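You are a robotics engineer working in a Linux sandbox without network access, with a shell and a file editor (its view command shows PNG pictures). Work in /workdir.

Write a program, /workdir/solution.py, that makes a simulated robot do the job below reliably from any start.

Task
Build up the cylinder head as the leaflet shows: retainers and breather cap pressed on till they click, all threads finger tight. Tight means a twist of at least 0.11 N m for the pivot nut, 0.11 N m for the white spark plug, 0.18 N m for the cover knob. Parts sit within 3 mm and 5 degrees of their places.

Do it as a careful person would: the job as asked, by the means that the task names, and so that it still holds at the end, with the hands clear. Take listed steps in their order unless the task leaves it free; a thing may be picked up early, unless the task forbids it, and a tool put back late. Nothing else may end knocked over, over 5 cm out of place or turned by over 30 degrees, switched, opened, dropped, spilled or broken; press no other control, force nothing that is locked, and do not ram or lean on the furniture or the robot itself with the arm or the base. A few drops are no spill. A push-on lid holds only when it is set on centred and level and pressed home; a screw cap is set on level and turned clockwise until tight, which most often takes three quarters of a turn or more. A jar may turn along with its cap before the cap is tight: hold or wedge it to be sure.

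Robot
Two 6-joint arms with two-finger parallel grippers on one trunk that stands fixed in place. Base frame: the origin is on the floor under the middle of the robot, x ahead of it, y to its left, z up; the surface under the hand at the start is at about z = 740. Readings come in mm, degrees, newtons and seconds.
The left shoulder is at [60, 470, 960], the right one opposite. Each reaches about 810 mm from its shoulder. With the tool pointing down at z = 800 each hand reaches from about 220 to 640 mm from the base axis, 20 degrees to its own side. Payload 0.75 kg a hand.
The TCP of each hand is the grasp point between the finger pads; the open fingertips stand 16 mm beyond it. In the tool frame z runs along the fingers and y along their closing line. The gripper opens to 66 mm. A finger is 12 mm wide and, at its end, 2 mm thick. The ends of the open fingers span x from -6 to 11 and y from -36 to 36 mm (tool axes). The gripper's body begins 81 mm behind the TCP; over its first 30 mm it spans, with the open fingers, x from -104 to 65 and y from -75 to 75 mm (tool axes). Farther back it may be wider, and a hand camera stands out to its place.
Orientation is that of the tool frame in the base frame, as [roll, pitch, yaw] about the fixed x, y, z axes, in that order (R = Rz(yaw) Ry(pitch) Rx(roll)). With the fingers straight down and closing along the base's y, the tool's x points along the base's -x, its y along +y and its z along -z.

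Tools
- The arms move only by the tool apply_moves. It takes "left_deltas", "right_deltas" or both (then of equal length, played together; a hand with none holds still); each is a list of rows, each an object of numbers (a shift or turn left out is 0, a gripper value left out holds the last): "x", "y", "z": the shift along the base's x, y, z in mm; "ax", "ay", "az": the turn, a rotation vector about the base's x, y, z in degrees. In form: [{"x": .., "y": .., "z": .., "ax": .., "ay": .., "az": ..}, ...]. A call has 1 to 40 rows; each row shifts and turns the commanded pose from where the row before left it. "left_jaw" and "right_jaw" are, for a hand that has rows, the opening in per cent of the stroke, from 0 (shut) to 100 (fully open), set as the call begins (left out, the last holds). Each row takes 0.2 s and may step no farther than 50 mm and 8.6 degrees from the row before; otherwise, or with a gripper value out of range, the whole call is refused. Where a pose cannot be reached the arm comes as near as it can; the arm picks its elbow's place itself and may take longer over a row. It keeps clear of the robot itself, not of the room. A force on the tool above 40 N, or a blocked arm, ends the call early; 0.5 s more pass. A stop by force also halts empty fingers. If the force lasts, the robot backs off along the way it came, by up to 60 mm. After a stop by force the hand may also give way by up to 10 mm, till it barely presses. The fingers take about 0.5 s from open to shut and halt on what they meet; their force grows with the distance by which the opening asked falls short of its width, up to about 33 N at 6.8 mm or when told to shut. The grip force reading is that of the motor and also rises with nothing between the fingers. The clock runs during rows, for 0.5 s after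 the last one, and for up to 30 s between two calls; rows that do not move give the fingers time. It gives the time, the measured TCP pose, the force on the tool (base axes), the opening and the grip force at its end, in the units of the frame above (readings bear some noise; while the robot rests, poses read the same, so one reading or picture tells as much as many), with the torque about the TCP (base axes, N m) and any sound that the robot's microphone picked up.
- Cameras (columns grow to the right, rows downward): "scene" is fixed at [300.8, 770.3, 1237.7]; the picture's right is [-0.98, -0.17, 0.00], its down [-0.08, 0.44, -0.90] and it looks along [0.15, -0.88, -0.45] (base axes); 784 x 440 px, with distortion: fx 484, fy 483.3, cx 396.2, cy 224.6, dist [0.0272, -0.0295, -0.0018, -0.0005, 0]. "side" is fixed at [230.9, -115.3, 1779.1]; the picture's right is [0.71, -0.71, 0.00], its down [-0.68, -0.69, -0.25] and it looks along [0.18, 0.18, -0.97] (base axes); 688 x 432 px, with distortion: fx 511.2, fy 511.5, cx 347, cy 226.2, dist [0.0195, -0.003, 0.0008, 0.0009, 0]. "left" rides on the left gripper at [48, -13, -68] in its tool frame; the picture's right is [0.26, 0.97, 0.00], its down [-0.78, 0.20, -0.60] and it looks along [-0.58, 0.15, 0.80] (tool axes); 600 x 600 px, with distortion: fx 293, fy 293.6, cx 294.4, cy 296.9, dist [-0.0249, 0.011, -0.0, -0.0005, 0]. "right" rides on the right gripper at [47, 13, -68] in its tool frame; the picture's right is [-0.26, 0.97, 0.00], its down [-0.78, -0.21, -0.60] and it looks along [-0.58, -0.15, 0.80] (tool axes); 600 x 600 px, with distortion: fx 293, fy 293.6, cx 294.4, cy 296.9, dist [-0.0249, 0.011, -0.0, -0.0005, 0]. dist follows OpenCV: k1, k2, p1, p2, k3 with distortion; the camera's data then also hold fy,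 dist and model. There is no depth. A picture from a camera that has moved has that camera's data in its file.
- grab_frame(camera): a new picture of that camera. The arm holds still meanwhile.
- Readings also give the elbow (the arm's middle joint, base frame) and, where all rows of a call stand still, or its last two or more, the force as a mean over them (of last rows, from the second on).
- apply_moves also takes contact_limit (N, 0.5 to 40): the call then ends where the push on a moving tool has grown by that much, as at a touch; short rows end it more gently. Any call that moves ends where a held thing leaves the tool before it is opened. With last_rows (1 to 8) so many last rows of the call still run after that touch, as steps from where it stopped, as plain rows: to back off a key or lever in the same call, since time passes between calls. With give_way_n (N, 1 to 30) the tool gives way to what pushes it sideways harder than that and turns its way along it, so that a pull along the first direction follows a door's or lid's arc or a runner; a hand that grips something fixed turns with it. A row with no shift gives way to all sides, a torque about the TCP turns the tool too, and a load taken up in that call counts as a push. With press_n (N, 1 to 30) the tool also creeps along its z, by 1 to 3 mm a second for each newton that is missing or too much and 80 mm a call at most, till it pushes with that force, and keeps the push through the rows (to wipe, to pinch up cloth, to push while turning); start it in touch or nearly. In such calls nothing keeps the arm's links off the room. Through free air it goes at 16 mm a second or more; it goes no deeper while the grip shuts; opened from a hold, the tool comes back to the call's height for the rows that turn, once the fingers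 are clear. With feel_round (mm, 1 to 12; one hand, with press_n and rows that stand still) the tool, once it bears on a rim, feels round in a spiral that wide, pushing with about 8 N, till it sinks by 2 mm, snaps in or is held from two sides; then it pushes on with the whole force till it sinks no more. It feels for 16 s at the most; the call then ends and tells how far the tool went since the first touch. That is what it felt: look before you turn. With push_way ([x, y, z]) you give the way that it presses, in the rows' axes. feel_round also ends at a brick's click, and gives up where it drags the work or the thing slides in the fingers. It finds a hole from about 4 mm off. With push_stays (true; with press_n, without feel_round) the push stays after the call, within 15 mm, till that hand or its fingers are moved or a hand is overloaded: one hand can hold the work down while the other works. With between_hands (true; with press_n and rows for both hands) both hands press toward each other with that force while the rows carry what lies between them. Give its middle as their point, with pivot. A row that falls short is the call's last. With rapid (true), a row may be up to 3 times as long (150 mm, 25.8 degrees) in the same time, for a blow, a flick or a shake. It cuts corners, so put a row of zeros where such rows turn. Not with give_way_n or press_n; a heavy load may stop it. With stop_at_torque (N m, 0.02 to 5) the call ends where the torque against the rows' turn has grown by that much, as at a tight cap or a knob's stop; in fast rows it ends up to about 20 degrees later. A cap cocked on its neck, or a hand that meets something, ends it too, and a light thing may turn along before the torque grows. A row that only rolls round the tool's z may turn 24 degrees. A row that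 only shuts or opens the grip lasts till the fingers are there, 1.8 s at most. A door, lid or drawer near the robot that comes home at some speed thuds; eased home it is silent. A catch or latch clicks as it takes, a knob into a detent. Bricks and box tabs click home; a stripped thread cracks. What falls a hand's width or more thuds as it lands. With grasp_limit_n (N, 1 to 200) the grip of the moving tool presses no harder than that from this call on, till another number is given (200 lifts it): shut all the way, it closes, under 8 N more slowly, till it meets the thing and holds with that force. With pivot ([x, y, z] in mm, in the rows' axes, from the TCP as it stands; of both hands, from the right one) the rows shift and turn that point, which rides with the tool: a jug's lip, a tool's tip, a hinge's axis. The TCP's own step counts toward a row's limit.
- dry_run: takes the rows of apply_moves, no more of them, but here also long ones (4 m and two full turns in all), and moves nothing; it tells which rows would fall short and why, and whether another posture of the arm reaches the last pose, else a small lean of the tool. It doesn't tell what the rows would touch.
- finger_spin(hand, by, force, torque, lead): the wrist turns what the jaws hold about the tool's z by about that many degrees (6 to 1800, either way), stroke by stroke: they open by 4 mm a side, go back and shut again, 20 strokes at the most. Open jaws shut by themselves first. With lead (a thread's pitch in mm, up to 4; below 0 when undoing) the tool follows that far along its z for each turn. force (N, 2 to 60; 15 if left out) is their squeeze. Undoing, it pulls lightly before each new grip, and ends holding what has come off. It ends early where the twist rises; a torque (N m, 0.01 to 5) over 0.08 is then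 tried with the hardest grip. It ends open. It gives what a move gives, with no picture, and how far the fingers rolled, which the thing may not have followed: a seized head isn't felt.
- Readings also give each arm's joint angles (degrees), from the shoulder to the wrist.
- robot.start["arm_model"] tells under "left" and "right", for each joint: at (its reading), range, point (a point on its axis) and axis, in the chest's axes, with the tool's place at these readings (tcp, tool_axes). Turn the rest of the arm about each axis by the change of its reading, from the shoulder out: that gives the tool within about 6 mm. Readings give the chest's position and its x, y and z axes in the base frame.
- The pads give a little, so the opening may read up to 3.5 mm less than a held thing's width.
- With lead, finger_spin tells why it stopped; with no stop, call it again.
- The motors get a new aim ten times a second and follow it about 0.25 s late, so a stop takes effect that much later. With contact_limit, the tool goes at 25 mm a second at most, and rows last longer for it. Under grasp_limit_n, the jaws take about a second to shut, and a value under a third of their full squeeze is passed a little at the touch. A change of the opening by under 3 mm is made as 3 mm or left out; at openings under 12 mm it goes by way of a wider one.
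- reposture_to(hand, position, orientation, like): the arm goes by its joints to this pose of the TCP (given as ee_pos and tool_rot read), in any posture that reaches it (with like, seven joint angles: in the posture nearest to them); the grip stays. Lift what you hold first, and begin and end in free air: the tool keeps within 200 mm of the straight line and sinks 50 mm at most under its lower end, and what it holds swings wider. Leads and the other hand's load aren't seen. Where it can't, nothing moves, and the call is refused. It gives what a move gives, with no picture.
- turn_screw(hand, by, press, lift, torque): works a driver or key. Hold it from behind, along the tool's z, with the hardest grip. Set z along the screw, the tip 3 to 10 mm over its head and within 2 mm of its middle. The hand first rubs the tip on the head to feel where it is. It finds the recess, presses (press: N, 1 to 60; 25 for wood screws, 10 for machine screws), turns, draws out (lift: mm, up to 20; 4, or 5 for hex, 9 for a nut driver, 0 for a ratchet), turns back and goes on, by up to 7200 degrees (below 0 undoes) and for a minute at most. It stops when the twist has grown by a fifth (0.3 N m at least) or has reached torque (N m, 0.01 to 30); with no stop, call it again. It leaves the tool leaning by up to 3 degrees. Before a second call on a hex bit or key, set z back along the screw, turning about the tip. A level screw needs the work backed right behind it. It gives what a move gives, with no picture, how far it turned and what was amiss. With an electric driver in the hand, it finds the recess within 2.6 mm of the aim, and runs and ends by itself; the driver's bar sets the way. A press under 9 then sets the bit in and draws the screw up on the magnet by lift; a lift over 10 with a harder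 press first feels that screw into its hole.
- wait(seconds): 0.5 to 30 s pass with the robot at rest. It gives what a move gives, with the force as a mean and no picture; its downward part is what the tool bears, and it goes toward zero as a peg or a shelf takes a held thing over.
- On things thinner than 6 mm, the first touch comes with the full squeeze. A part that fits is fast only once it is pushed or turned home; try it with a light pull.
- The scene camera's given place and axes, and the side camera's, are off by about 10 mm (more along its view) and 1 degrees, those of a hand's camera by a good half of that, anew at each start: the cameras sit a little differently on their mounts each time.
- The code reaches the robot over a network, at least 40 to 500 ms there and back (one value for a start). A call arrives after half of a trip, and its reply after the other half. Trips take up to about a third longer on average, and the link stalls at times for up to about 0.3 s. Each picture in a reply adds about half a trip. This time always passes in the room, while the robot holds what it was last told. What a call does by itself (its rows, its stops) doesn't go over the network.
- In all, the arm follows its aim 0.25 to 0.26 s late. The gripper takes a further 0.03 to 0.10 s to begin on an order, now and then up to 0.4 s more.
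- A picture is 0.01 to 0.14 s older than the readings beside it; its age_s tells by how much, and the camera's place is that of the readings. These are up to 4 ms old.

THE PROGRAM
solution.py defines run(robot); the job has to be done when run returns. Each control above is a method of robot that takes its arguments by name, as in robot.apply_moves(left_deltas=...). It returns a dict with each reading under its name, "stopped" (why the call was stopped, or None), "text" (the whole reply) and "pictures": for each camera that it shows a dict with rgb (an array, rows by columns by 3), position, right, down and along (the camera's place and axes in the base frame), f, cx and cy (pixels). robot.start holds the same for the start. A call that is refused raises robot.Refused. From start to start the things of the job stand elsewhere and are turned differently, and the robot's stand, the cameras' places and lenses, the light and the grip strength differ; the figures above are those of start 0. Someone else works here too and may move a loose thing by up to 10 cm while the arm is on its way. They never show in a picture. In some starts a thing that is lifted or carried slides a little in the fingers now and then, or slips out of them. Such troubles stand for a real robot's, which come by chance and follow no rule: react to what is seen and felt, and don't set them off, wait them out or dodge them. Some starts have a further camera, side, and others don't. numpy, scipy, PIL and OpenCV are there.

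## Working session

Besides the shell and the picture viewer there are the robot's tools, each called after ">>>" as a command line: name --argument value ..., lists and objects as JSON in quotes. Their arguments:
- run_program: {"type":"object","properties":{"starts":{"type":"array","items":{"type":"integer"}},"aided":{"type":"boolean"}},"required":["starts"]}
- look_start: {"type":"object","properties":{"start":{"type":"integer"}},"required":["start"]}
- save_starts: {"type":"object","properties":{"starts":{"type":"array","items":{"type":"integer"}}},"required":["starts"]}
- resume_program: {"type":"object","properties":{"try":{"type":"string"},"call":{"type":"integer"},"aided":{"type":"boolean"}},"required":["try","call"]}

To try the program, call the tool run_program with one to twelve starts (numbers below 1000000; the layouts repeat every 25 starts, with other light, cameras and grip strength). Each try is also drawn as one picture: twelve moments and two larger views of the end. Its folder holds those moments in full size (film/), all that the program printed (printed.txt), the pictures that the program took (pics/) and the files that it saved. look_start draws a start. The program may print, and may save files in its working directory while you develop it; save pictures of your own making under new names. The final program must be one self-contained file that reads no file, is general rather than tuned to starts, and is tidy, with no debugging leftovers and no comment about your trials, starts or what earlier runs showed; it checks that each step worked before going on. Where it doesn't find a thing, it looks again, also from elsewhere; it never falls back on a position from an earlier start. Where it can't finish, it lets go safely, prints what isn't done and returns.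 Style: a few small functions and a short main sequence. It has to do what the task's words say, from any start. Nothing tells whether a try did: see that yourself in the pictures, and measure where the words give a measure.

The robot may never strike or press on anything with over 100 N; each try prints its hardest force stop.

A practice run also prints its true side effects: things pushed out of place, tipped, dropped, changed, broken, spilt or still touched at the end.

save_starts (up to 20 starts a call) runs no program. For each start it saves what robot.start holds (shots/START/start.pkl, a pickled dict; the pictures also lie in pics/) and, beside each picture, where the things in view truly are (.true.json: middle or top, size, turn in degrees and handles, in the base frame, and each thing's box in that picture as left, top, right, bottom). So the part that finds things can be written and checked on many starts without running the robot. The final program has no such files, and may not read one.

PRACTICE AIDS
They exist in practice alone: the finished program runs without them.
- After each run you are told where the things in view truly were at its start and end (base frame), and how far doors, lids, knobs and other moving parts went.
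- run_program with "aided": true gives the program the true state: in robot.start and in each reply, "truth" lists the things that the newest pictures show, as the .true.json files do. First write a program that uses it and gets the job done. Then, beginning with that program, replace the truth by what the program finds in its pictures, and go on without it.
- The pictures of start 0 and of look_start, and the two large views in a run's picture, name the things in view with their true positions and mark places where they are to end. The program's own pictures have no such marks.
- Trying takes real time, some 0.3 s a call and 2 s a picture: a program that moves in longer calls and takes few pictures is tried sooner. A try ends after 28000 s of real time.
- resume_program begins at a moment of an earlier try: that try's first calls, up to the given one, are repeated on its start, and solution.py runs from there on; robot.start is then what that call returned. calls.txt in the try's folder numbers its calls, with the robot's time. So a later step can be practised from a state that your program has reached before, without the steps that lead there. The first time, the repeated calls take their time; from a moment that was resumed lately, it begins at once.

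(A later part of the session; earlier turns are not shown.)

```bash
cd /workdir; cat src/parts.py src/arm.py
```

```text
from kin import *

# ---------------------------------------------------------------- the parts
# A part's frame has its origin in the middle of its underside.

UPRIGHT, FLIPPED, LYING, ON_EDGE = (turn(degrees * X) for degrees in (0, 180, 90, -90))
Grip = namedtuple("Grip", "frame width fee")


@dataclass(eq=False)
class Kind:
    name: str
    pieces: list            # corners and colour of each convex piece
    rims: list
    rests: list             # the ways it may come to lie
    grips: list
    clear: float            # heights over its place: clear of all on the head,
    entry: float            # about to enter,
    loose: float = 0        # resting loosely,
    drops: tuple = (0,)     # and how far above that it may be let go
    lean: float = 54        # of the hand, at the most, when it goes in
    topple: float = 0       # tilt from which it falls back to rest
    turns: int = 24         # how often in a full turn it looks the same
    reversible: bool = False
    weight: float = 0       # height of its centre of mass over its middle
    click: tuple = None     # height of its top and the fingers' gap, for pressing it on
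    thread: tuple = None    # pitch, and height and width of where the fingers turn it

    def __post_init__(self):
        solids, self.tints = [corners for corners, _ in self.pieces], np.array([tint for _, tint in self.pieces])
        low, high = np.vstack(solids).min(0), np.vstack(solids).max(0)
        self.middle, self.size, self.breadth = (low + high) / 2, norm(high - low), min(high - low)
        self.shape = Shape(solids, self.rims, step=1 + (self.size > 120))
        self.sketch = Shape(solids, self.rims, step=min(self.size, 2.5 * self.breadth + 15) / 12)
        corners = self.shape.corners[ConvexHull(self.shape.corners).vertices]
        self.hull = np.vstack([self.sketch.skin[:, :3], corners[::1 + (self.turns > 6)]])
        self.long = X if self.turns < 3 else Z

    def alike(self, frame):
        """The poses that can't be told from this one."""
        ends = [frame, frame @ about(self.middle, 180 * X)][:1 + self.reversible]
        return np.array([end @ pose(rotation=turn(360 * k / self.turns * Z)) for end in ends for k in range(self.turns)])


def hexagon(across, bottom, top):
    return post(across / 3 ** 0.5, bottom, top, sides=6)


def lathe(*profile):
    return np.vstack([ring(radius, z) for radius, z in profile])


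def bore(radius, top):
    return [ring(radius, top), ring(radius, 0)[::-1]]


def band(outer, inner, top):
    """A flat loop as convex pieces."""
    pairs = zip(outer, inner, np.roll(outer, 1, 0), np.roll(inner, 1, 0))
    return [prism(np.array(corners), top) for corners in pairs]


def grips(middle, width, headings=(0,), roll=0, fee=0):
    """The fingers close along the y of a grip's frame."""
    return [Grip(pose(middle, turn(roll * X) @ turn(heading * Z)), width, fee) for heading in headings]


SPRING = Kind("valve spring", [(post(9.5, 0, 21), BLUE)], bore(7.5, 21), [UPRIGHT, LYING],
              grips((0, 0, 15), 19), clear=35, entry=35, topple=24, reversible=True)
RETAINER = Kind("spring retainer", [(post(10.2, 0, 6.7), BLACK)], bore(4.1, 6.7), [UPRIGHT, LYING],
                grips((0, 0, 6.3), 20), clear=12, entry=12, loose=1, topple=44, reversible=True, click=(7.5, 12.5))
ROD = Kind("push rod", [(lathe((1, 0), (2.6, 0.8), (3.5, 2.5), (3.5, 91.5), (2.6, 93.2), (1, 94)), STEEL)], [], [LYING],
           grips((0, 0, 85), 6.5), clear=62, entry=62, lean=72, reversible=True)
ROCKER = Kind("rocker arm", [(prism(np.vstack([ring(5.4, 0, (-21.8, 0)), ring(7.7, 0, (23.5, 0))]), 10), STEEL),
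                             (prism(np.vstack([ring(8.5, 0), ring(5, 0, (-12, 0), 4), ring(5, 0, (12, 0), 4)]), 10), STEEL),
                             (lathe((5.5, 10), (4.1, 12.2), (1.5, 13.3)) + 24 * X, STEEL)],
              [*bore(4.5, 10), ring(5.6, 10, (24, 0))], [UPRIGHT, LYING, ON_EDGE],
              grips((2, 0, 6.5), 16.4, (0, 180)) + grips((4, 0, 5), 10, (0, 180), roll=90), clear=23, entry=23, topple=46, turns=1)
NUT = Kind("pivot nut", [(hexagon(13.6, 1.2, 12.6), YELLOW), (post(8.3, 0, 1.2), YELLOW)], bore(4.3, 12.6), [UPRIGHT, FLIPPED, LYING],
           grips((0, 0, 8.5), 13.5) + grips((0, 0, 7), 15.7, (30,), fee=8), clear=13.5, entry=13.5, loose=8, topple=22, turns=6,
           thread=(1.25, 8.8, 13.5))
PLUG = Kind("spark plug", [(post(6.7, 1, 17.5), STEEL), (post(9.2, 17.5, 25.4), STEEL), (hexagon(20.9, 25.4, 35.3), STEEL),
                           (lathe((6, 35.3), (5.4, 69.5)), WHITE), (post(2, 69.5, 77), STEEL)], [], [turn(95 * X)],
            grips((0, 0, 44), 11.5, (0, 15, 30, 45)), clear=20, entry=20, loose=10, lean=100, turns=6, weight=-10, thread=(1.25, 31, 21))
GASKET = Kind("gasket", [(piece, CORK) for piece in band(plate((98, 94), 18, 0), plate((80, 76), 9, 0), 4)], [], [UPRIGHT],
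              [grip for x in (-27, -14, 0, 14, 27) for grip in grips((x, 42.5, 6.3), 9, (0, 180))] + grips((44.5, 0, 6.3), 9, (90, 270)),
              clear=58, entry=18, drops=(7, 11, 16), turns=2)
COVER = Kind("rocker cover", [(prism(plate((87, 82.2), 11.7, 3), 53.5), RED), (prism(plate((98, 94), 17.6, 0), 3), RED),
                              (prism(plate((65, 35.5), 8.5, 53.5, (6.5, 0)), 65), RED)],
             [ring(3.2, 65), ring(4.6, 65, (28, 0))], [UPRIGHT], grips((0, 0, 60.5), 35, (0, 180)), clear=54, entry=7, turns=1)
KNOB = Kind("cover knob", [(post(13.3, 65, 76), BLACK), (post(6, 59.5, 65), STEEL), (post(2.6, 0, 59.5), STEEL)], [], [turn(82 * X)],
            grips((0, 0, 69.5), 26), clear=62, entry=62, loose=9, lean=100, weight=12, thread=(1.0, 70, 26))
CAP = Kind("breather cap", [(lathe((8.8, 9.3), (8.8, 21.3), (6.6, 24)), YELLOW), (lathe((3.3, 0), (4.2, 1.5), (4.2, 9.3)), STEEL)], [],
           [LYING], grips((0, 0, 16), 17.5), clear=12, entry=12, loose=5, lean=100, weight=4, click=(24, 0))


@dataclass(eq=False)
class Part:
    kind: Kind
    goal: np.ndarray
    pose: np.ndarray = None     # None while it isn't known
    last_seen: np.ndarray = None
    perched: bool = False       # in a holder or on the head, not lying on the ground
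    placed: bool = False
    done: bool = False

    def solids(self):
        return [] if self.pose is None else moved(self.kind.shape.solids, self.pose)

    def middle(self):
        return apply(self.pose, self.kind.middle)

    def lose(self):
        self.last_seen = self.last_seen if self.pose is None else self.middle()
        self.pose, self.perched, self.placed = None, False, False


def parts_list():
    """In the leaflet's order."""
    pairs = [(SPRING, -4, 96), (RETAINER, -4, 118.5), (ROD, 42, 38), (ROCKER, 18, 128.5), (NUT, 18, 138.6)]
    singles = [(PLUG, -54.2, 82), (GASKET, 18, 98), (COVER, 18, 102), (KNOB, 18, 108), (CAP, 46, 157.7)]
    parts = [Part(kind, pose((x, y, z))) for kind, x, z in pairs for y in SIDES]
    for part, y in zip((part for part in parts if part.kind is ROD), (150, 200)):
        part.pose, part.perched = pose((80.3, y, 0)), True
    return parts + [Part(kind, pose((x, 0, z))) for kind, x, z in singles]
from find import *

# ---------------------------------------------------------------- moving and looking

SLACK = np.array([0.22, 0.6, 0.42, 0.08, 0.05, 0.17])
STIFFNESS = np.array([43, 265, 227, 10, 37, 10])
JOG = np.array([0, 0, 0, 0, 0, 3])  # a brief roll makes the arm take up the smallest of steps
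PAD = np.array([3.5, 0, 10])


class Setback(Exception):
    """A step went otherwise than planned."""


def sag(q):
    return np.array([0, -norm(forward(q)[:2, 3]) / 445, -0.6 * np.sin(np.radians(q[1] + q[2])), 0, 0, 0])


def slab(profile, half_width):
    return np.array([(x, y, z) for x, z in profile for y in (-half_width, half_width)], float)


HOUSING = Shape([slab([(-19, -81), (19, -81), (-19, -106), (19, -106)], 76),
                 slab([(19, -84), (54, -81), (65, -92), (54, -103), (19, -100)], 26),
                 slab([(-32, -100), (32, -100), (-32, -225), (32, -225)], 32),
                 slab([(-32, -122), (-102, -104), (-120, -132), (-32, -160)], 27)], step=11)
BODY = np.vstack([HOUSING.corners, HOUSING.rows[:, :3], HOUSING.skin[HOUSING.skin[:, 5] > -0.5, :3]])


@cache
def finger_points(gap):
    rings = [finger[4:] for length in (0, 0.15, 0.3, 0.5, 0.75, 1, 1.3, 1.6, 1.9, 2.2) for finger in fingers(gap, length)]
    return np.vstack([*rings, *[(r + np.roll(r, 1, 0)) / 2 for r in rings]])


def away(tool):
    """The steepest way up that passes between the fingers."""
    return unit(Z - tool[2, 1] * tool[:3, 1])


def raised(q, rise):
    """Joints with the wrist that much higher, and drawn in where the reach ends."""
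    tool = forward(q)
    wrist = tool[:3, 3] - HAND * tool[:3, 2] + rise * Z
    out = norm(wrist[:2])
    wrist[:2] *= min(out - 0.25 * rise, np.sqrt(max(590 ** 2 - wrist[2] ** 2, 0))) / out
    high = inverse(pose(wrist + HAND * tool[:3, 2], tool[:3, :3]))
    return np.r_[high[:3], q[3], np.clip(q[4] + (q - high)[1:3].sum() * (abs(q[3]) < 45), *LIMITS[4]), q[5]]


class Arm:
    """One arm and its camera. Poses are in the work frame; `hold` is that of the held part in the tool's."""

    def __init__(self, robot, side):
        self.robot, self.side, start = robot, side, robot.start
        self.shoulder = np.round(np.add(start["chest position"], start["arm_model"][side]["point"][1]))
        self.held, self.parked, self.clicks, self.whim = None, False, 0, np.zeros(6)
        self.read(start)
        self.aim, self.bias, self.command = self.q, np.zeros(6), None
        self.mount = inv(pose(self.shoulder) @ forward(self.q)) @ Picture(start["pictures"][side]).pose

    def set_out(self, work, scene):
        self.scene, self.cal = scene, Calibration(pose(-self.shoulder) @ work, self.mount)
        self.anchor()
        self.look(fit_fingers=True)

    def read(self, reply):
        roll, pitch, yaw = reply[self.side + "_tool_rot"]
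        q = inverse(pose(reply[self.side + "_ee_pos"] - self.shoulder, turn(yaw * Z) @ turn(pitch * Y) @ turn(roll * X)))
        told = np.array(reply[self.side + "_joint angles"])[[0, 1, 3, 4, 5, 6]]
        told = told * ((-1, 1, 1, -1, 1, -1) if self.side == "left" else 1)
        self.q = told if np.abs(q - told).max() > 0.5 else q
        self.gap, self.reply = reply[self.side + "_finger_gap"], reply
        self.clicks += any(sound in str(reply.get("heard")) for sound in ("snap", "click"))

    @property
    def tool(self):
        return self.cal.tool(self.q)

    @property
    def load(self):
        """The pose of the held part."""
        return self.tool @ self.hold

    def joints(self, tools):
        """The readings at which the tool truly has these poses."""
        return inverse(inv(self.cal.base()) @ tools) - self.cal.offset()

    def call(self, name, **arguments):
        try:
            self.read(getattr(self.robot, name)(**arguments))
        except self.robot.Refused as refusal:
            raise Setback(str(refusal)) from None
        return self.reply["stopped"]

    def anchor(self):
        """Moves are relative to a commanded pose that no reading shows; this sets it to a known one."""
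        command = forward(self.q + sag(self.q))
        turns = Rotation.from_matrix(command[:3, :3]).as_euler("xyz", degrees=True)
        self.call("reposture_to", hand=self.side, position=list(command[:3, 3] + self.shoulder),
                  orientation=list(turns), like=self.reply[self.side + "_joint angles"])
        self.aim, self.command = self.q, command

    def move(self, path, pace=1.0, pause=0, rest=1, jaw=None, push=np.zeros(6), learn=0.4, **options):
        """Run through joint targets, leading each joint by its friction's slack, and at last by `push`.

        The share `learn` of what the joints then fall short is put down to sag and not to a touch.
        """
        here, aims = self.q, [self.aim]
        for n, q in enumerate(path):
            q = q + push * (n == len(path) - 1)
            first, last = aims[-1], q + np.sign(q - here) * (np.abs(q - here) > 0.04) * SLACK
            way = inv(forward(first)) @ forward(last)
            count = int(max(norm(way[:3, 3]) / 36, np.abs(last - first).sum() / 14, norm(turn_vector(way)) / 6.5) / pace) + 1
            aims += [first + (last - first) * (k + 1) / count for k in range(count)]
            here = q
        if len(path) and np.abs(aims[-1] - aims[-2]).max() < 2 and learn:
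            aims.insert(-1, aims[-1] + JOG)
        poses = [self.command] + [forward(q + sag(q) + self.bias) for q in aims[1:]]
        steps = [np.r_[(b - a)[:3, 3], turn_vector(b @ inv(a))] for a, b in zip(poses, poses[1:])]
        rows = [{}] * pause + [dict(zip(("x", "y", "z", "ax", "ay", "az"), map(float, row))) for row in steps] + [{}] * rest
        if jaw is not None:
            options[self.side + "_jaw"] = float(np.clip(100 * jaw / STROKE, 0, 100))
        for k in range(0, len(rows), 40):
            if stop := self.call("apply_moves", **{self.side + "_deltas": rows[k:k + 40]}, **options):
                self.aim, self.command = self.q - sag(self.q), forward(self.q)
                raise Setback(stop)
        self.aim, self.command = aims[-1], poses[-1]
        self.bias = np.clip(self.bias + learn * np.clip(here - self.q, -1, 1), -1, 1)

    def grip(self, gap):
        self.move([], rest=3, jaw=gap, learn=0)

    def relax(self):
        """Stop pressing on whatever the hand touches."""
        if (np.abs(self.aim - self.q) - SLACK).max() > 0.3:
            self.move([self.q], learn=0)

    def lean_on(self, force, point):
        """How far each joint must be aimed beyond its place for a point of the tool to push with this force."""
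        here = apply(self.tool, point)
        levers = [(apply(self.cal.tool(self.q + np.degrees(1e-3) * e), point) - here) for e in np.eye(6)]
        return np.degrees(np.array(levers) @ force / STIFFNESS)

    def steer(self, goal, point=PAD, leeway=1.0):
        """Joint targets that bring a point of the tool to its place, sparing the large, sticky joints."""
        def miss(q):
            tool = self.cal.tool(q)
            return np.r_[apply(tool, point) - apply(goal, point), turn_vector(tool @ inv(goal))] / (0.2, 0.2, leeway / 2, 0.6, 0.6, 0.6)

        exact, options = self.through([goal])[0], []
        rate = np.transpose([(miss(exact + 0.1 * e) - miss(exact)) * 10 for e in np.eye(6)])
        for large in itertools.product((False, True), repeat=3):
            free = np.r_[large, True, True, True]
            q = np.where(free, exact, self.q)
            q[free] -= np.linalg.solve(rate[:, free].T @ rate[:, free] + np.eye(free.sum()) / 4, rate[:, free].T @ rate @ (q - exact))
            options.append((norm(rate @ (q - exact)) ** 2 + free @ (5, 2, 8, 0, 0, 0), q))
        return min(options, key=lambda option: option[0])[1]

    def through(self, tools):
        path = self.joints(np.array(tools))
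        if not allowed(path).all() or np.abs(np.diff(path, axis=0)).max(initial=0) > 90:
            raise Setback("a pose is out of reach")
        return path

    def line(self, goal):
        """Joint targets along the straight way to a pose."""
        start = self.tool
        shift, spin = (goal - start)[:3, 3], turn_vector(goal @ inv(start))
        count = int(max(norm(shift) / 20, norm(spin) / 6)) + 1
        return self.through([pose(start[:3, 3] + t * shift, turn(t * spin) @ start[:3, :3]) for t in np.arange(1, count + 1) / count])

    def rise(self, height, way=Z):
        """Straight up, making sure that the hand does get there."""
        goal = lifted(self.tool, height, way)
        for _ in range(3):
            self.move(self.line(goal) if allowed(self.joints(goal)) else [raised(self.q, height)], learn=0)
            if (goal - self.tool)[2, 3] < 8:
                return
        raise Setback("the hand does not come free")

    def travel(self, goal, jaw=None):
        """Go to joint angles by the lowest way that keeps clear of the room."""
        points = np.vstack([BODY, finger_points(round(self.gap)), finger_points(round(jaw or self.gap))])
        if self.held:
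            points = np.vstack([points, apply(self.hold, self.held.kind.hull)])
        solids = self.scene.obstacles(self.held)

        def room(q):
            return depth_outside(solids, apply(self.cal.tool(q), points)).min()

        if room(self.q) < 5:
            self.rise(40)
        need = max(1, min(22, room(self.q) - 3, room(goal) - 3))
        for up, down in sorted(itertools.product((0, 40, 80, 130, 190, 260), repeat=2), key=sum):
            path = [raised(self.q, up)] * (up > 0) + [raised(goal, down)] * (down > 0) + [goal]
            legs = zip([self.q] + path, path)
            if all(room(a + t * (b - a)) > need for a, b in legs for t in np.linspace(0, 1, int(np.abs(b - a).max() / 2) + 2)):
                return self.move(path, jaw=jaw, rest=2, learn=0.2)
        raise Setback("there is no free way")

    def park(self):
        self.travel(np.array([-10 * np.sign(self.shoulder[1]), -25, 125, 0, 70, 0]))
        self.parked = True

    def snap(self):
        picture = Picture(self.robot.grab_frame(camera=self.side)["pictures"][self.side])
        q = inverse(pose(-self.shoulder) @ picture.pose @ inv(self.mount))
        if np.abs(q - self.q).max() < 2:
            self.q = q
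        self.cal.travel(self.q)
        return picture

    def look(self, part=None, fit_fingers=False):
        """A picture for seeing that part; its pose is fitted to the fixtures in it."""
        picture, cal = self.snap(), self.cal
        if fit_fingers:
            cal.learn(picture, finger_outline(self.gap), lambda s: inv(cal.seat(s)), 0.82)
        hand = [faces(finger) for finger in fingers(self.gap, 2.2, 0.5)]
        load = moved(self.held.kind.shape.solids, self.hold) if self.held else []
        others = moved(self.scene.part_solids(self.held), inv(self.tool))
        picture.blind = moved(hand + load + others, inv(cal.seat()))
        cal.loosen(0.1)
        picture.share = cal.learn(picture, self.scene.fixtures, lambda s: inv(cal.tool(self.q, s) @ cal.seat(s)))
        if picture.share is not None and picture.share < 0.5:
            before = cal.spread
            cal.loosen(8)
            picture.share = cal.learn(picture, self.scene.fixtures, lambda s: inv(cal.tool(self.q, s) @ cal.seat(s)), 0.72)
            cal.spread = cal.spread if picture.share > 0.72 else before
        picture.pose, picture.fingers = self.tool @ cal.seat(), moved(hand, self.tool)
        self.scene.screen(picture, part)
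        note("look", self, picture, part)  # dev
        return picture
```

```bash
cd /workdir; cat src/plan.py; cat src/job.py
```

```text
from arm import *

# ---------------------------------------------------------------- choosing grips

HOVER, STEEPEST = 50, 56
Grasp = namedtuple("Grasp", "tool width gap fee")           # the tool's pose in the part's frame
Ends = namedtuple("Ends", "poses fees lift lean final")     # where a part may be let go
Plan = namedtuple("Plan", "cost arm start grasp ends", defaults=(np.inf, None, None, None, None))


def leaning(frame, lean, spot=PAD):
    """The tool pointing down a frame's z, with a spot of it at the origin; a positive lean lowers the camera."""
    return frame @ pose(rotation=turn(-lean * Y) @ DOWN) @ pose(-spot)


def spun(frame, count=24):
    """A pose turned step by step clockwise round its z."""
    return np.array([frame @ pose(rotation=turn(-360 * k / count * Z)) for k in range(count)])


@cache
def grasps(kind, backs=(0, 2.2, 4.5), openings=(12, 6)):
    """All ways to take a part in which the fingers touch it only where they should."""
    found = []
    for opening, back, lean, grip in itertools.product(openings, backs, sorted(range(-180, 180, 9), key=abs), kind.grips):
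        tool, width = leaning(grip.frame, lean, PAD + back * Z), round(grip.width)
        if depth_outside(kind.shape.solids, apply(tool, finger_points(width + 3))).min() > -0.8:
            found.append(Grasp(tool, grip.width, width + opening, grip.fee + back / 2 + 12 - opening))
    return found


def strain(arm, tools, gap, lift, lean):
    """How awkward each pose is for the arm, which must be able to rise from it and may lean that far."""
    costs, tilt = np.full(len(tools), np.inf), angle(tools[:, :3, 2], -Z)
    k = np.flatnonzero(tilt < lean + 0.5)
    if len(k):
        q, high = arm.joints(np.vstack([tools[k], lifted(tools[k], lift)])).reshape(2, -1, 6)
        free = allowed(q, 7) & allowed(high, 4) & (np.abs(q - high).max(1) < 50)
        k, q, elbow = k[free], q[free], np.minimum(q, high + 6)[free, 2]
        corners = apply_each(tools[k], np.vstack([finger_points(gap)[:8], HOUSING.corners]))
        room = corners[..., 2] - floor_height(corners)
        overhead = angle(tools[k, :3, :3] @ (PAD - arm.mount[:3, 3]), -Z)
        cost = (np.maximum(50 - elbow, 0) / 12) ** 2 + (q[:, 3] / 70) ** 2 + (26 / q[:, 4]) ** 4 + (q[:, 5] / 130) ** 4
        cost += (tilt[k] / 22) ** 2 + 3 * np.exp(-(overhead / 15) ** 2) + np.abs(q - arm.q).sum(1) / 150 + 6 * np.sin(q @ arm.whim) ** 2
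        costs[k] = np.where((room[:, :8] > 0.4).all(1) & (room[:, 8:] > 6).all(1), cost, np.inf)
    return costs


def cramp(tool, gap, solids):
    """How near the hand comes to things on its way down to this pose."""
    solids = [solid for solid in solids if depth_outside([solid], apply(tool, [-70 * Z]))[0] < 190]
    body, finger = (depth_outside(solids, apply(tool, points) + np.outer(heights, away(tool))[:, None]).min(1)
                    for points, heights in ((BODY, (0,)), (finger_points(gap), (0, 5, 12, 25, 45))))
    if body[0] < 6 or finger.min() < -2:
        return np.inf
    return 12 / body[0] + 6 / max(finger[1:].min(), 0.5) + 25 * max(0.3 - finger.min(), 0)


def cheapest(arm, tools, gap, solids, fees=0, lift=HOVER, lean=STEEPEST, limit=np.inf):
    """The cost and the number of the best of these poses of the tool, if that is under the limit."""
    costs, best = fees + strain(arm, tools, gap, lift, lean), (np.inf, None)
    for k in np.argsort(costs)[:30]:
        if costs[k] + 1.5 >= min(limit, best[0]):
            break
        best = min(best, (costs[k] + cramp(tools[k], gap, solids), k), key=lambda found: found[0])
    return best


def giving(arm, ends, grasp, solids, limit=np.inf):
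    return cheapest(arm, ends.poses @ grasp.tool, round(grasp.width) + 5, solids, ends.fees, ends.lift, ends.lean, limit)


def goal_ends(part):
    """The poses from which a part settles into its place."""
    kind = part.kind
    seats = spun(part.goal, 24 if kind.turns > 2 else kind.turns)
    poses = np.vstack([lifted(seats, kind.loose + drop) for drop in kind.drops])
    fees = np.repeat(np.subtract(kind.drops, kind.drops[0]), len(seats)) * 2.0
    return Ends(poses, fees, kind.clear + 15 - kind.loose - kind.drops[0], kind.lean, True)


def free_spots(arms, scene, part):
    """A few bare spots of the board: those that suit both arms, and those that suit each."""
    spots = np.mgrid[-160:101:13, -338:339:13, 2:3].reshape(3, -1).T * 1.0
    room = np.minimum(depth_outside([*scene.fixtures.solids[1:], scene.leaflet, *scene.part_solids(part)], spots) - 15,
                      (np.divide(BOARD_SIZE, 2) - np.abs(spots[:, :2] - BOARD_MIDDLE)).min(1) + part.kind.size / 6 - 15)
    free = room > part.kind.size / 2.3
    spots, crowding = spots[free, :2], np.maximum(part.kind.size / 2 + 25 - room[free], 0)
    reach = [np.abs(norm(spots - arm.cal.base()[:2, 3], axis=1) - 430) + 2 * crowding for arm in arms]
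    chosen = []
    for cost, count in ((np.maximum(*reach), 4), (reach[0], 6), (reach[1], 8)):
        for spot in spots[np.argsort(cost)]:
            if len(chosen) < count and all(norm(spot - other) > 50 for other in chosen):
                chosen.append(spot)
    return chosen


def aside_ends(arms, scene, part):
    """The poses in which a part may be set aside, each with the cost of bringing it from there to its place."""
    kind, solids, goal = part.kind, scene.obstacles(part), goal_ends(part)
    rests = [rest for rest in kind.rests if angle(rest[:, 2], Z) < 130 and (rest is kind.rests[0] or angle(part.pose[:3, 2], Z) > 55)]
    stands = [(spot, turn(yaw * Z), rest) for spot in free_spots(arms, scene, part) for yaw in range(0, 360, 30) for rest in rests]
    if not stands:
        raise Setback("there is no free spot on the board")
    spots, yaws, rests = map(np.array, zip(*stands))

    def poses(tilt):
        frames = resting(kind, spots, yaws @ turn(tilt * X) @ rests)[0]
        return (frames[:, None] @ kind.alike(np.eye(4))).reshape(-1, 4, 4)

    settled, onward = poses(0), 100 + angle(rests[:, :, 2], Z)
    for arm, grasp in itertools.product(arms, grasps(kind, (2.2,), (12,))):
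        cost = grasp.fee + giving(arm, goal, grasp, solids)[0]
        if cost < np.inf:
            onward = np.minimum(onward, cost + strain(arm, settled @ grasp.tool, grasp.gap, HOVER, STEEPEST).reshape(len(spots), -1).min(1))
    tilts = np.unique(np.array([-1, -0.5, 0, 0.5, 1]) * kind.topple)
    fees = [np.repeat(onward, len(settled) // len(spots)) + abs(tilt) / 4 for tilt in tilts]
    return Ends(np.vstack([poses(tilt) for tilt in tilts]), np.concatenate(fees) + 14, 45, STEEPEST, False)


def transfer(arms, scene, part, ends, best=Plan()):
    """The best plan for taking the part to one of the ends."""
    starts, solids = part.kind.alike(part.pose), scene.obstacles(part)
    for grasp, arm in itertools.product(grasps(part.kind), arms):
        limit = best.cost - grasp.fee
        taking, k = cheapest(arm, starts @ grasp.tool, grasp.gap, solids, limit=limit - ends.fees.min() - 1.5)
        cost = grasp.fee + taking + (giving(arm, ends, grasp, solids, limit - taking)[0] if taking < np.inf else 0)
        if cost < best.cost:
            best = Plan(cost, arm, starts[k], grasp, ends)
    return best


def choose(arms, scene, part):
    """Straight to its place if that goes well, or else by way of a spot on the board."""
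    plan = transfer(arms, scene, part, goal_ends(part))
    if plan.cost > 32:
        with suppress(Setback):
            plan = transfer(arms, scene, part, aside_ends(arms, scene, part), plan)
    if plan.arm is None:
        raise Setback("no hand can take the " + part.kind.name)
    return plan


def approach(arms, tools, gap, solids, fees=0):
    """The better arm for these poses of the tool, and its best one."""
    cost, k, arm = min(((*cheapest(arm, tools, gap, solids, fees, lift=40), arm) for arm in arms), key=lambda found: found[0])
    return (arm, tools[k]) if cost < np.inf else (None, None)


def vantage(arms, scene, point, distance):
    """An arm and a pose from which its camera has a good view of a point, past the fingers."""
    spot, solids = apply(arms[0].mount, distance * unit((0, -0.36, 1))) * (1, 0, 1), scene.obstacles()
    tools = np.vstack([leaning(spun(pose(point), 18), lean, spot) for lean in (0, 12, 24, 36)])
    eyes = apply_each(tools, arms[0].mount[None, :3, 3])[:, 0]
    hidden = np.any([behind(solid, point + 12 * Z, eyes) for solid in solids], 0)
    return approach(arms, tools, round(STROKE), solids, 20 * hidden)


def stroke(arms, scene, part):
    """An arm, and poses of its tool in the part's frame that turn it clockwise as far as goes well."""
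    (_, height, width), solids, options = part.kind.thread, scene.obstacles(part), [(np.inf, None, None)]
    for arm, lean in itertools.product(arms, range(0, 37, 6)):
        tools = leaning(spun(pose(height * Z)), lean)
        gap, placed = round(1.16 * width + 7), part.pose @ tools
        costs = strain(arm, placed, gap, 40, STEEPEST) + lean / 6
        costs += [cost < np.inf and cramp(lifted(tool, -part.pose[2, 3] + part.goal[2, 3]), gap, solids) for cost, tool in zip(costs, placed)]
        for first, count in itertools.product(range(24), (4, 8, 12, 16)):
            span = (first + np.arange(count + 1)) % 24
            if np.abs(np.diff(arm.joints(placed[span]), axis=0)).max() < 40:
                options.append((costs[span].mean() + 40 / count, arm, tools[span]))
    cost, arm, tools = min(options, key=lambda option: option[0])
    if arm is None:
        raise Setback("no hand can turn the " + part.kind.name)
    return arm, tools
from plan import *

# ---------------------------------------------------------------- the job

SURVEY = [(x, side * y, 0) for side in (1, -1) for x, y in ((-100, 90), (-100, 290), (110, 290), (125, 110))] + [(135, 0, 0)]
PECKS = np.vstack([np.zeros((2, 3)), ring(1.2, 0, sides=4)[[0, 2, 1, 3]], ring(2.2, 0, sides=4)[[0, 2, 1, 3]]])
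FINGER_EDGE = np.array([8.4, 0, 15])


class Team:
    """Both arms, of which one works while the other is parked, and what they know of the scene."""

    def __init__(self, robot):
        self.arms = [Arm(robot, side) for side in ("left", "right")]
        self.robot, self.active, self.scene = robot, self.arms[0], None
        self.chance = np.random.default_rng(0)

    def set_out(self):
        pictures = self.robot.start["pictures"]
        for attempt in range(3):
            work = find_board([Picture(data) for data in pictures.values()])
            if work is not None:
                deck = prism(plate((500, 1500), 0, -250, (-110, 0)), -120) + self.active.shoulder * (1, 0, 1)
                self.scene = Scene(apply(inv(work), deck))
                for arm in self.arms:
                    arm.set_out(work, self.scene)
                return
            for arm in self.arms:
                arm.call("apply_moves", **{arm.side + "_deltas": [{"y": 30 * np.sign(arm.shoulder[1]), "z": 20}] * 2})
            pictures = {name: self.robot.grab_frame(camera=name)["pictures"][name] for name in pictures}
        raise Setback("the board is not to be seen")

    def use(self, arm):
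        for other in self.arms:
            if other is not arm and not other.parked:
                other.park()
        if arm.parked:
            arm.cal.loosen(2)
        arm.parked, self.active = False, arm
        return arm

    def vary(self, amount):
        """Give the arms other preferences, so that a new attempt goes another way."""
        for arm in self.arms:
            arm.whim = amount * self.chance.normal(size=6) / 60

    def view(self, points, distance=270):
        stations = [vantage(self.arms, self.scene, np.array(point, float), distance) for point in points]
        pictures = []
        for arm, tool in sorted(stations, key=lambda station: station[0] is not self.active):
            if arm:
                self.use(arm).travel(arm.joints(tool), jaw=STROKE)
                pictures.append(arm.look(fit_fingers=True))
        return [picture for picture in pictures if picture.share is None or picture.share > 0.5]


def survey(team):
    pictures = team.view(SURVEY)
    team.scene.place_leaflet(pictures)
    team.scene.locate([part for part in team.scene.parts if not part.perched], pictures)
    note("survey", team)  # dev


def search(team, part):
    """Look round where the part was last seen, and then everywhere."""
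    if part.last_seen is not None:
        middle = part.last_seen * (1, 1, 0)
        pictures = team.view(middle + ring(60, 0, sides=3), 220)
        team.scene.locate([other for other in team.scene.parts if other.pose is None], pictures, middle[:2], (150, 150), least=0.1)
        note("search", team, part)  # dev
    if part.pose is None:
        part.last_seen = None
        survey(team)
    if part.pose is None:
        raise Setback("the " + part.kind.name + " is not to be seen")


def close_in(team, part):
    """Bring a hand over the part, see it from close by, and settle how to take it."""
    for visit in range(4):
        plan = choose(team.arms, team.scene, part)
        note("plan", part, plan)  # dev
        arm, tool = plan.arm, plan.start @ plan.grasp.tool
        hover = lifted(tool, HOVER, away(tool))
        way = inv(arm.tool) @ hover
        if visit and arm is team.active and norm(way[:3, 3]) < 20 and norm(turn_vector(way)) < 25:
            return plan
        wide = cramp(hover, round(STROKE), team.scene.obstacles()) < 1.5
        team.use(arm).travel(arm.joints(hover), jaw=STROKE if wide else plan.grasp.gap)
        if not team.scene.confirm(part, arm.look(part)):
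            raise Setback("the " + part.kind.name + " is not where it was")
        note("confirm", part)  # dev
    raise Setback("it is unclear how the " + part.kind.name + " lies")


def gauge(arm):
    """Look at how the held part sits in the fingers; gives the share of its edges that were found."""
    picture = arm.look(arm.held)
    frame, share, slid = track(arm.held.kind, arm.tool @ arm.grasp, picture, (1.2, 0.25, 1.2, 0.8, 2.5, 1.5), arm.tool @ pose(PAD))
    arm.hold = inv(arm.tool) @ frame
    arm.grasp = arm.hold if slid else arm.grasp
    note("gauge", arm, share, slid)  # dev
    return share


def take(part, plan):
    arm, grasp, part.pose = plan.arm, plan.grasp, plan.start
    tool, height = part.pose @ grasp.tool, 18
    arm.move(arm.line(lifted(tool, height, away(tool))), jaw=grasp.gap)
    for _ in range(5):
        part.pose, share = refit(part.kind, part.pose, [arm.look(part)], (1.5, 1.5, 0.5, 1, 1, 3))
        tool = part.pose @ grasp.tool
        miss = apply(lifted(tool, height, away(tool)) - arm.tool, PAD)
        note("near", part, share, miss)  # dev
        if share < 0.3:
            raise Setback("the " + part.kind.name + " is not under the hand")
        if not height and norm(miss[:2]) < 1.6 and abs(miss[2]) < 1.3:
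            break
        height *= norm(miss[:2]) > (grasp.gap - grasp.width) / 4
        arm.move([arm.steer(lifted(tool, height, away(tool)))])
    arm.grip(0)
    if abs(arm.gap + 1 - grasp.width) > 3.5:
        raise Setback("the fingers did not close on the " + part.kind.name)
    arm.grasp = arm.hold = pose((inv(arm.tool) @ tool)[:3, 3] * (1, 0, 1)) @ inv(grasp.tool)
    arm.held, clearance = part, max(40, part.kind.clear) if part.perched else 40
    part.perched = False
    arm.rise(clearance)
    if gauge(arm) < 0.35:
        raise Setback("the " + part.kind.name + " does not show in the fingers")


def best_end(arm, ends):
    """Where to let the part go, as it now sits in the fingers."""
    _, k = giving(arm, ends, Grasp(inv(arm.hold), arm.gap, 0, 0), arm.scene.obstacles(arm.held))
    if k is None:
        raise Setback("the " + arm.held.kind.name + " can't be put there as it is held")
    return ends.poses[k]


def align(arm, target, within):
    """Steer the held part to a pose under the camera's eye."""
    for _ in range(6):
        miss = target @ inv(arm.load)
        shift = (target - arm.load)[:3, 3]
        if norm(shift[:2]) < within and abs(shift[2]) < 2 and angle(miss[:3, 2], Z) < 1.5:
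            return
        arm.move([arm.steer(target @ inv(arm.hold), arm.hold[:3, 3], 2)])
        gauge(arm)


def lower(arm, target, force):
    """Go down with the held part and push a little; gives how far it stays short."""
    tool, tip = pose((target - arm.load)[:3, 3]) @ arm.tool, arm.hold[:3, 3]
    path = [arm.steer(tool, tip, 2)] if (arm.load - target)[2, 3] < 14 else arm.line(tool)
    arm.move(path, pace=0.3, push=arm.lean_on(-force * Z, tip), learn=0)
    gauge(arm)
    return (arm.load - target)[2, 3]


def let_go(arm, opening):
    arm.relax()
    arm.held.pose = arm.load
    arm.grip(max(arm.gap + opening, 13))
    arm.held = None
    arm.rise(45, away(arm.tool))


def set_aside(arm, ends):
    part, end = arm.held, best_end(arm, ends)
    arm.travel(arm.joints(lifted(end, 45) @ inv(arm.hold)))
    gauge(arm)
    align(arm, lifted(end, 8), 4)
    lower(arm, end, 1)
    let_go(arm, 14)
    note("aside", part)  # dev


def insert(arm, ends):
    """Lower the held part into its place; where it catches, lift it and try a little to one side."""
    kind, end = arm.held.kind, best_end(arm, ends)
    seat = pose(arm.held.goal[:3, 3], end[:3, :3])
    arm.travel(arm.joints(lifted(seat, kind.clear + 15) @ inv(arm.hold)))
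    gauge(arm)
    if kind.clear > kind.entry:
        align(arm, lifted(seat, kind.clear), 1.5)
    entry = lifted(seat, max(kind.entry, (end - seat)[2, 3] + 4))
    for offset in PECKS:
        align(arm, pose(offset) @ entry, 0.7)
        probed = (entry - end)[2, 3] < 16 or lower(arm, pose(offset - 12 * Z) @ entry, 0) < 4.5
        if probed and (lower(arm, pose(offset) @ end, 3) < 1.9 if kind.drops == (0,) else lower(arm, end, 0) < 4):
            return lifted(seat, kind.loose)
        note("caught", arm)  # dev
        arm.rise((entry - arm.load)[2, 3] + 4)
        gauge(arm)
    raise Setback("the " + kind.name + " does not go in")


def inspect(arm, part, expected):
    """Check from above that a part that was let go sits where it should."""
    frame, share, _ = track(part.kind, expected, arm.look(part), (0.6, 0.6, 1.5, 1, 1, 2))
    miss = frame @ inv(expected)
    part.pose, part.perched = frame, True
    part.placed = share > 0.3 and np.abs(frame - expected)[:3, 3].max() < 2.8 and norm(turn_vector(miss)[:2 + (part.kind.turns < 3)]) < 4.5
    note("inspect", part, share)  # dev
    if share <= 0.3:
        part.lose()
    if not part.placed:
        raise Setback("the " + part.kind.name + " does not sit right")
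    if part.kind.turns > 2:
        part.pose = expected


def carry(team, part):
    plan = close_in(team, part)
    take(part, plan)
    if plan.ends.final:
        seat = insert(plan.arm, plan.ends)
        let_go(plan.arm, 6)
        inspect(plan.arm, part, seat)
    else:
        set_aside(plan.arm, plan.ends)


def guide(arm, tool, point, within):
    """Steer a point of the empty hand to its place under the camera's eye."""
    for _ in range(5):
        arm.look()
        miss = apply(tool - arm.tool, point)
        if norm(miss[:2]) < within and abs(miss[2]) < 1.5:
            return
        arm.move([arm.steer(tool, point, 1.5)])


def press(team, part):
    """Push on the middle of the part with the fingers' edge, harder and harder till it clicks."""
    height, gap = part.kind.click
    tools = np.vstack([leaning(spun(lifted(part.pose, height)), lean, FINGER_EDGE) for lean in range(9, 50, 8)])
    arm, tool = approach(team.arms, tools, round(gap), team.scene.obstacles(part))
    if arm is None:
        raise Setback("no hand can press the " + part.kind.name)
    team.use(arm).travel(arm.joints(lifted(tool, 40)), jaw=gap)
    guide(arm, lifted(tool, 4), FINGER_EDGE, 0.8)
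    arm.move([arm.steer(tool, FINGER_EDGE)], push=arm.lean_on(-2 * Z, FINGER_EDGE), learn=0)
    touch, clicks = arm.q, arm.clicks
    for force in (12, 17, 22, 27, 33):
        arm.move([touch], pace=0.3, push=arm.lean_on(-force * Z, FINGER_EDGE), learn=0)
        note("press", arm, force)  # dev
        part.done = arm.clicks > clicks
        if part.done:
            part.pose = pose(part.goal[:3, 3], part.pose[:3, :3])
            break
    arm.relax()
    arm.rise(40)
    if not part.done:
        raise Setback("the " + part.kind.name + " does not click")


def twist(arm, tools, torque):
    """One stroke with the fingers shut; tells whether the torque stopped it."""
    try:
        arm.move(arm.through(tools), jaw=0, pause=3, rest=0, learn=0, stop_at_torque=torque)
    except Setback as stop:
        note("stop", arm, stop)  # dev
        if "torque" not in str(stop):
            raise
        return True
    note("twist", arm)  # dev
    return False


def tighten(team, part):
    """Turn the part down its thread, stroke by stroke, till it is seated and the torque rises."""
    (pitch, _, width), kind = part.kind.thread, part.kind
    arm, tools = stroke(team.arms, team.scene, part)
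    gap, step = 1.16 * width + 7, pitch * (len(tools) - 1) / 24
    note("stroke", arm, part, tools)  # dev
    team.use(arm).travel(arm.joints(lifted(part.pose @ tools[0], 40)), jaw=gap)
    guide(arm, lifted(part.pose @ tools[0], 16), PAD, 2)
    for count in range(int((kind.loose + 4) / step)):
        if count % round(1.4 / step) == 0:
            arm.cal.loosen(0.3)
            guide(arm, part.pose @ tools[0], PAD, 1.5)
        part.pose = lifted(part.pose, -min(step, (part.pose - part.goal)[2, 3]))
        stopped = twist(arm, part.pose @ tools[1:], 0.25)
        back = [tool for tool in part.pose @ tools[::-1] if not stopped or (arm.joints(tool) - arm.q)[5] < 0]
        arm.move(arm.through(back or [part.pose @ tools[0]]), jaw=gap, pause=3, learn=0.2)
        if stopped:
            break
    arm.rise(40)
    note("tight", arm, part)  # dev
    part.done = True


def recover(team):
    """Get the working hand free, and set down what it still holds."""
    arm = team.active
    for _ in range(3):
        with suppress(Setback):
            arm.relax()
            if arm.held:
                arm.grip(0)
            if arm.held and arm.gap > 3:
                arm.rise(arm.held.kind.clear if arm.load[2, 3] < arm.held.goal[2, 3] + arm.held.kind.clear else 10)
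                arm.held.pose = arm.load
                set_aside(arm, aside_ends([arm], team.scene, arm.held))
            elif arm.held:
                arm.held.pose = arm.load
                arm.held.lose()
                arm.held = None
            if cramp(arm.tool, round(arm.gap), team.scene.obstacles()) > 1:
                arm.grip(arm.gap + 8 * (arm.reply[arm.side + "_gripper_force"] > 5))
                arm.rise(45, away(arm.tool))
            arm.anchor()
            return arm.cal.loosen(3)


def install(team, part):
    """Go on with one part, from whatever state it is in, till it is done."""
    setbacks = 0
    for _ in range(20):
        try:
            if part.pose is None:
                search(team, part)
            elif not part.placed:
                carry(team, part)
            elif part.kind.click:
                press(team, part)
            elif part.kind.thread:
                tighten(team, part)
            else:
                part.done = True
        except Setback as setback:
            print(f"{part.kind.name}: {setback}")
            note("setback", team, part, setback)  # dev
            setbacks += 1
            recover(team)
            team.vary(setbacks > 1)
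        if part.done or setbacks > 8:
            break
    team.vary(0)
    return part.done


def run(robot):
    team = Team(robot)
    try:
        team.set_out()
        survey(team)
        for part in team.scene.parts:
            if not install(team, part):
                break
        team.active.park()
    except Setback as setback:
        print(setback)
    left = [part.kind.name for part in (team.scene.parts if team.scene else parts_list()) if not part.done]
    print("Not done: " + ", ".join(left) if left else "The head is built up.")
```

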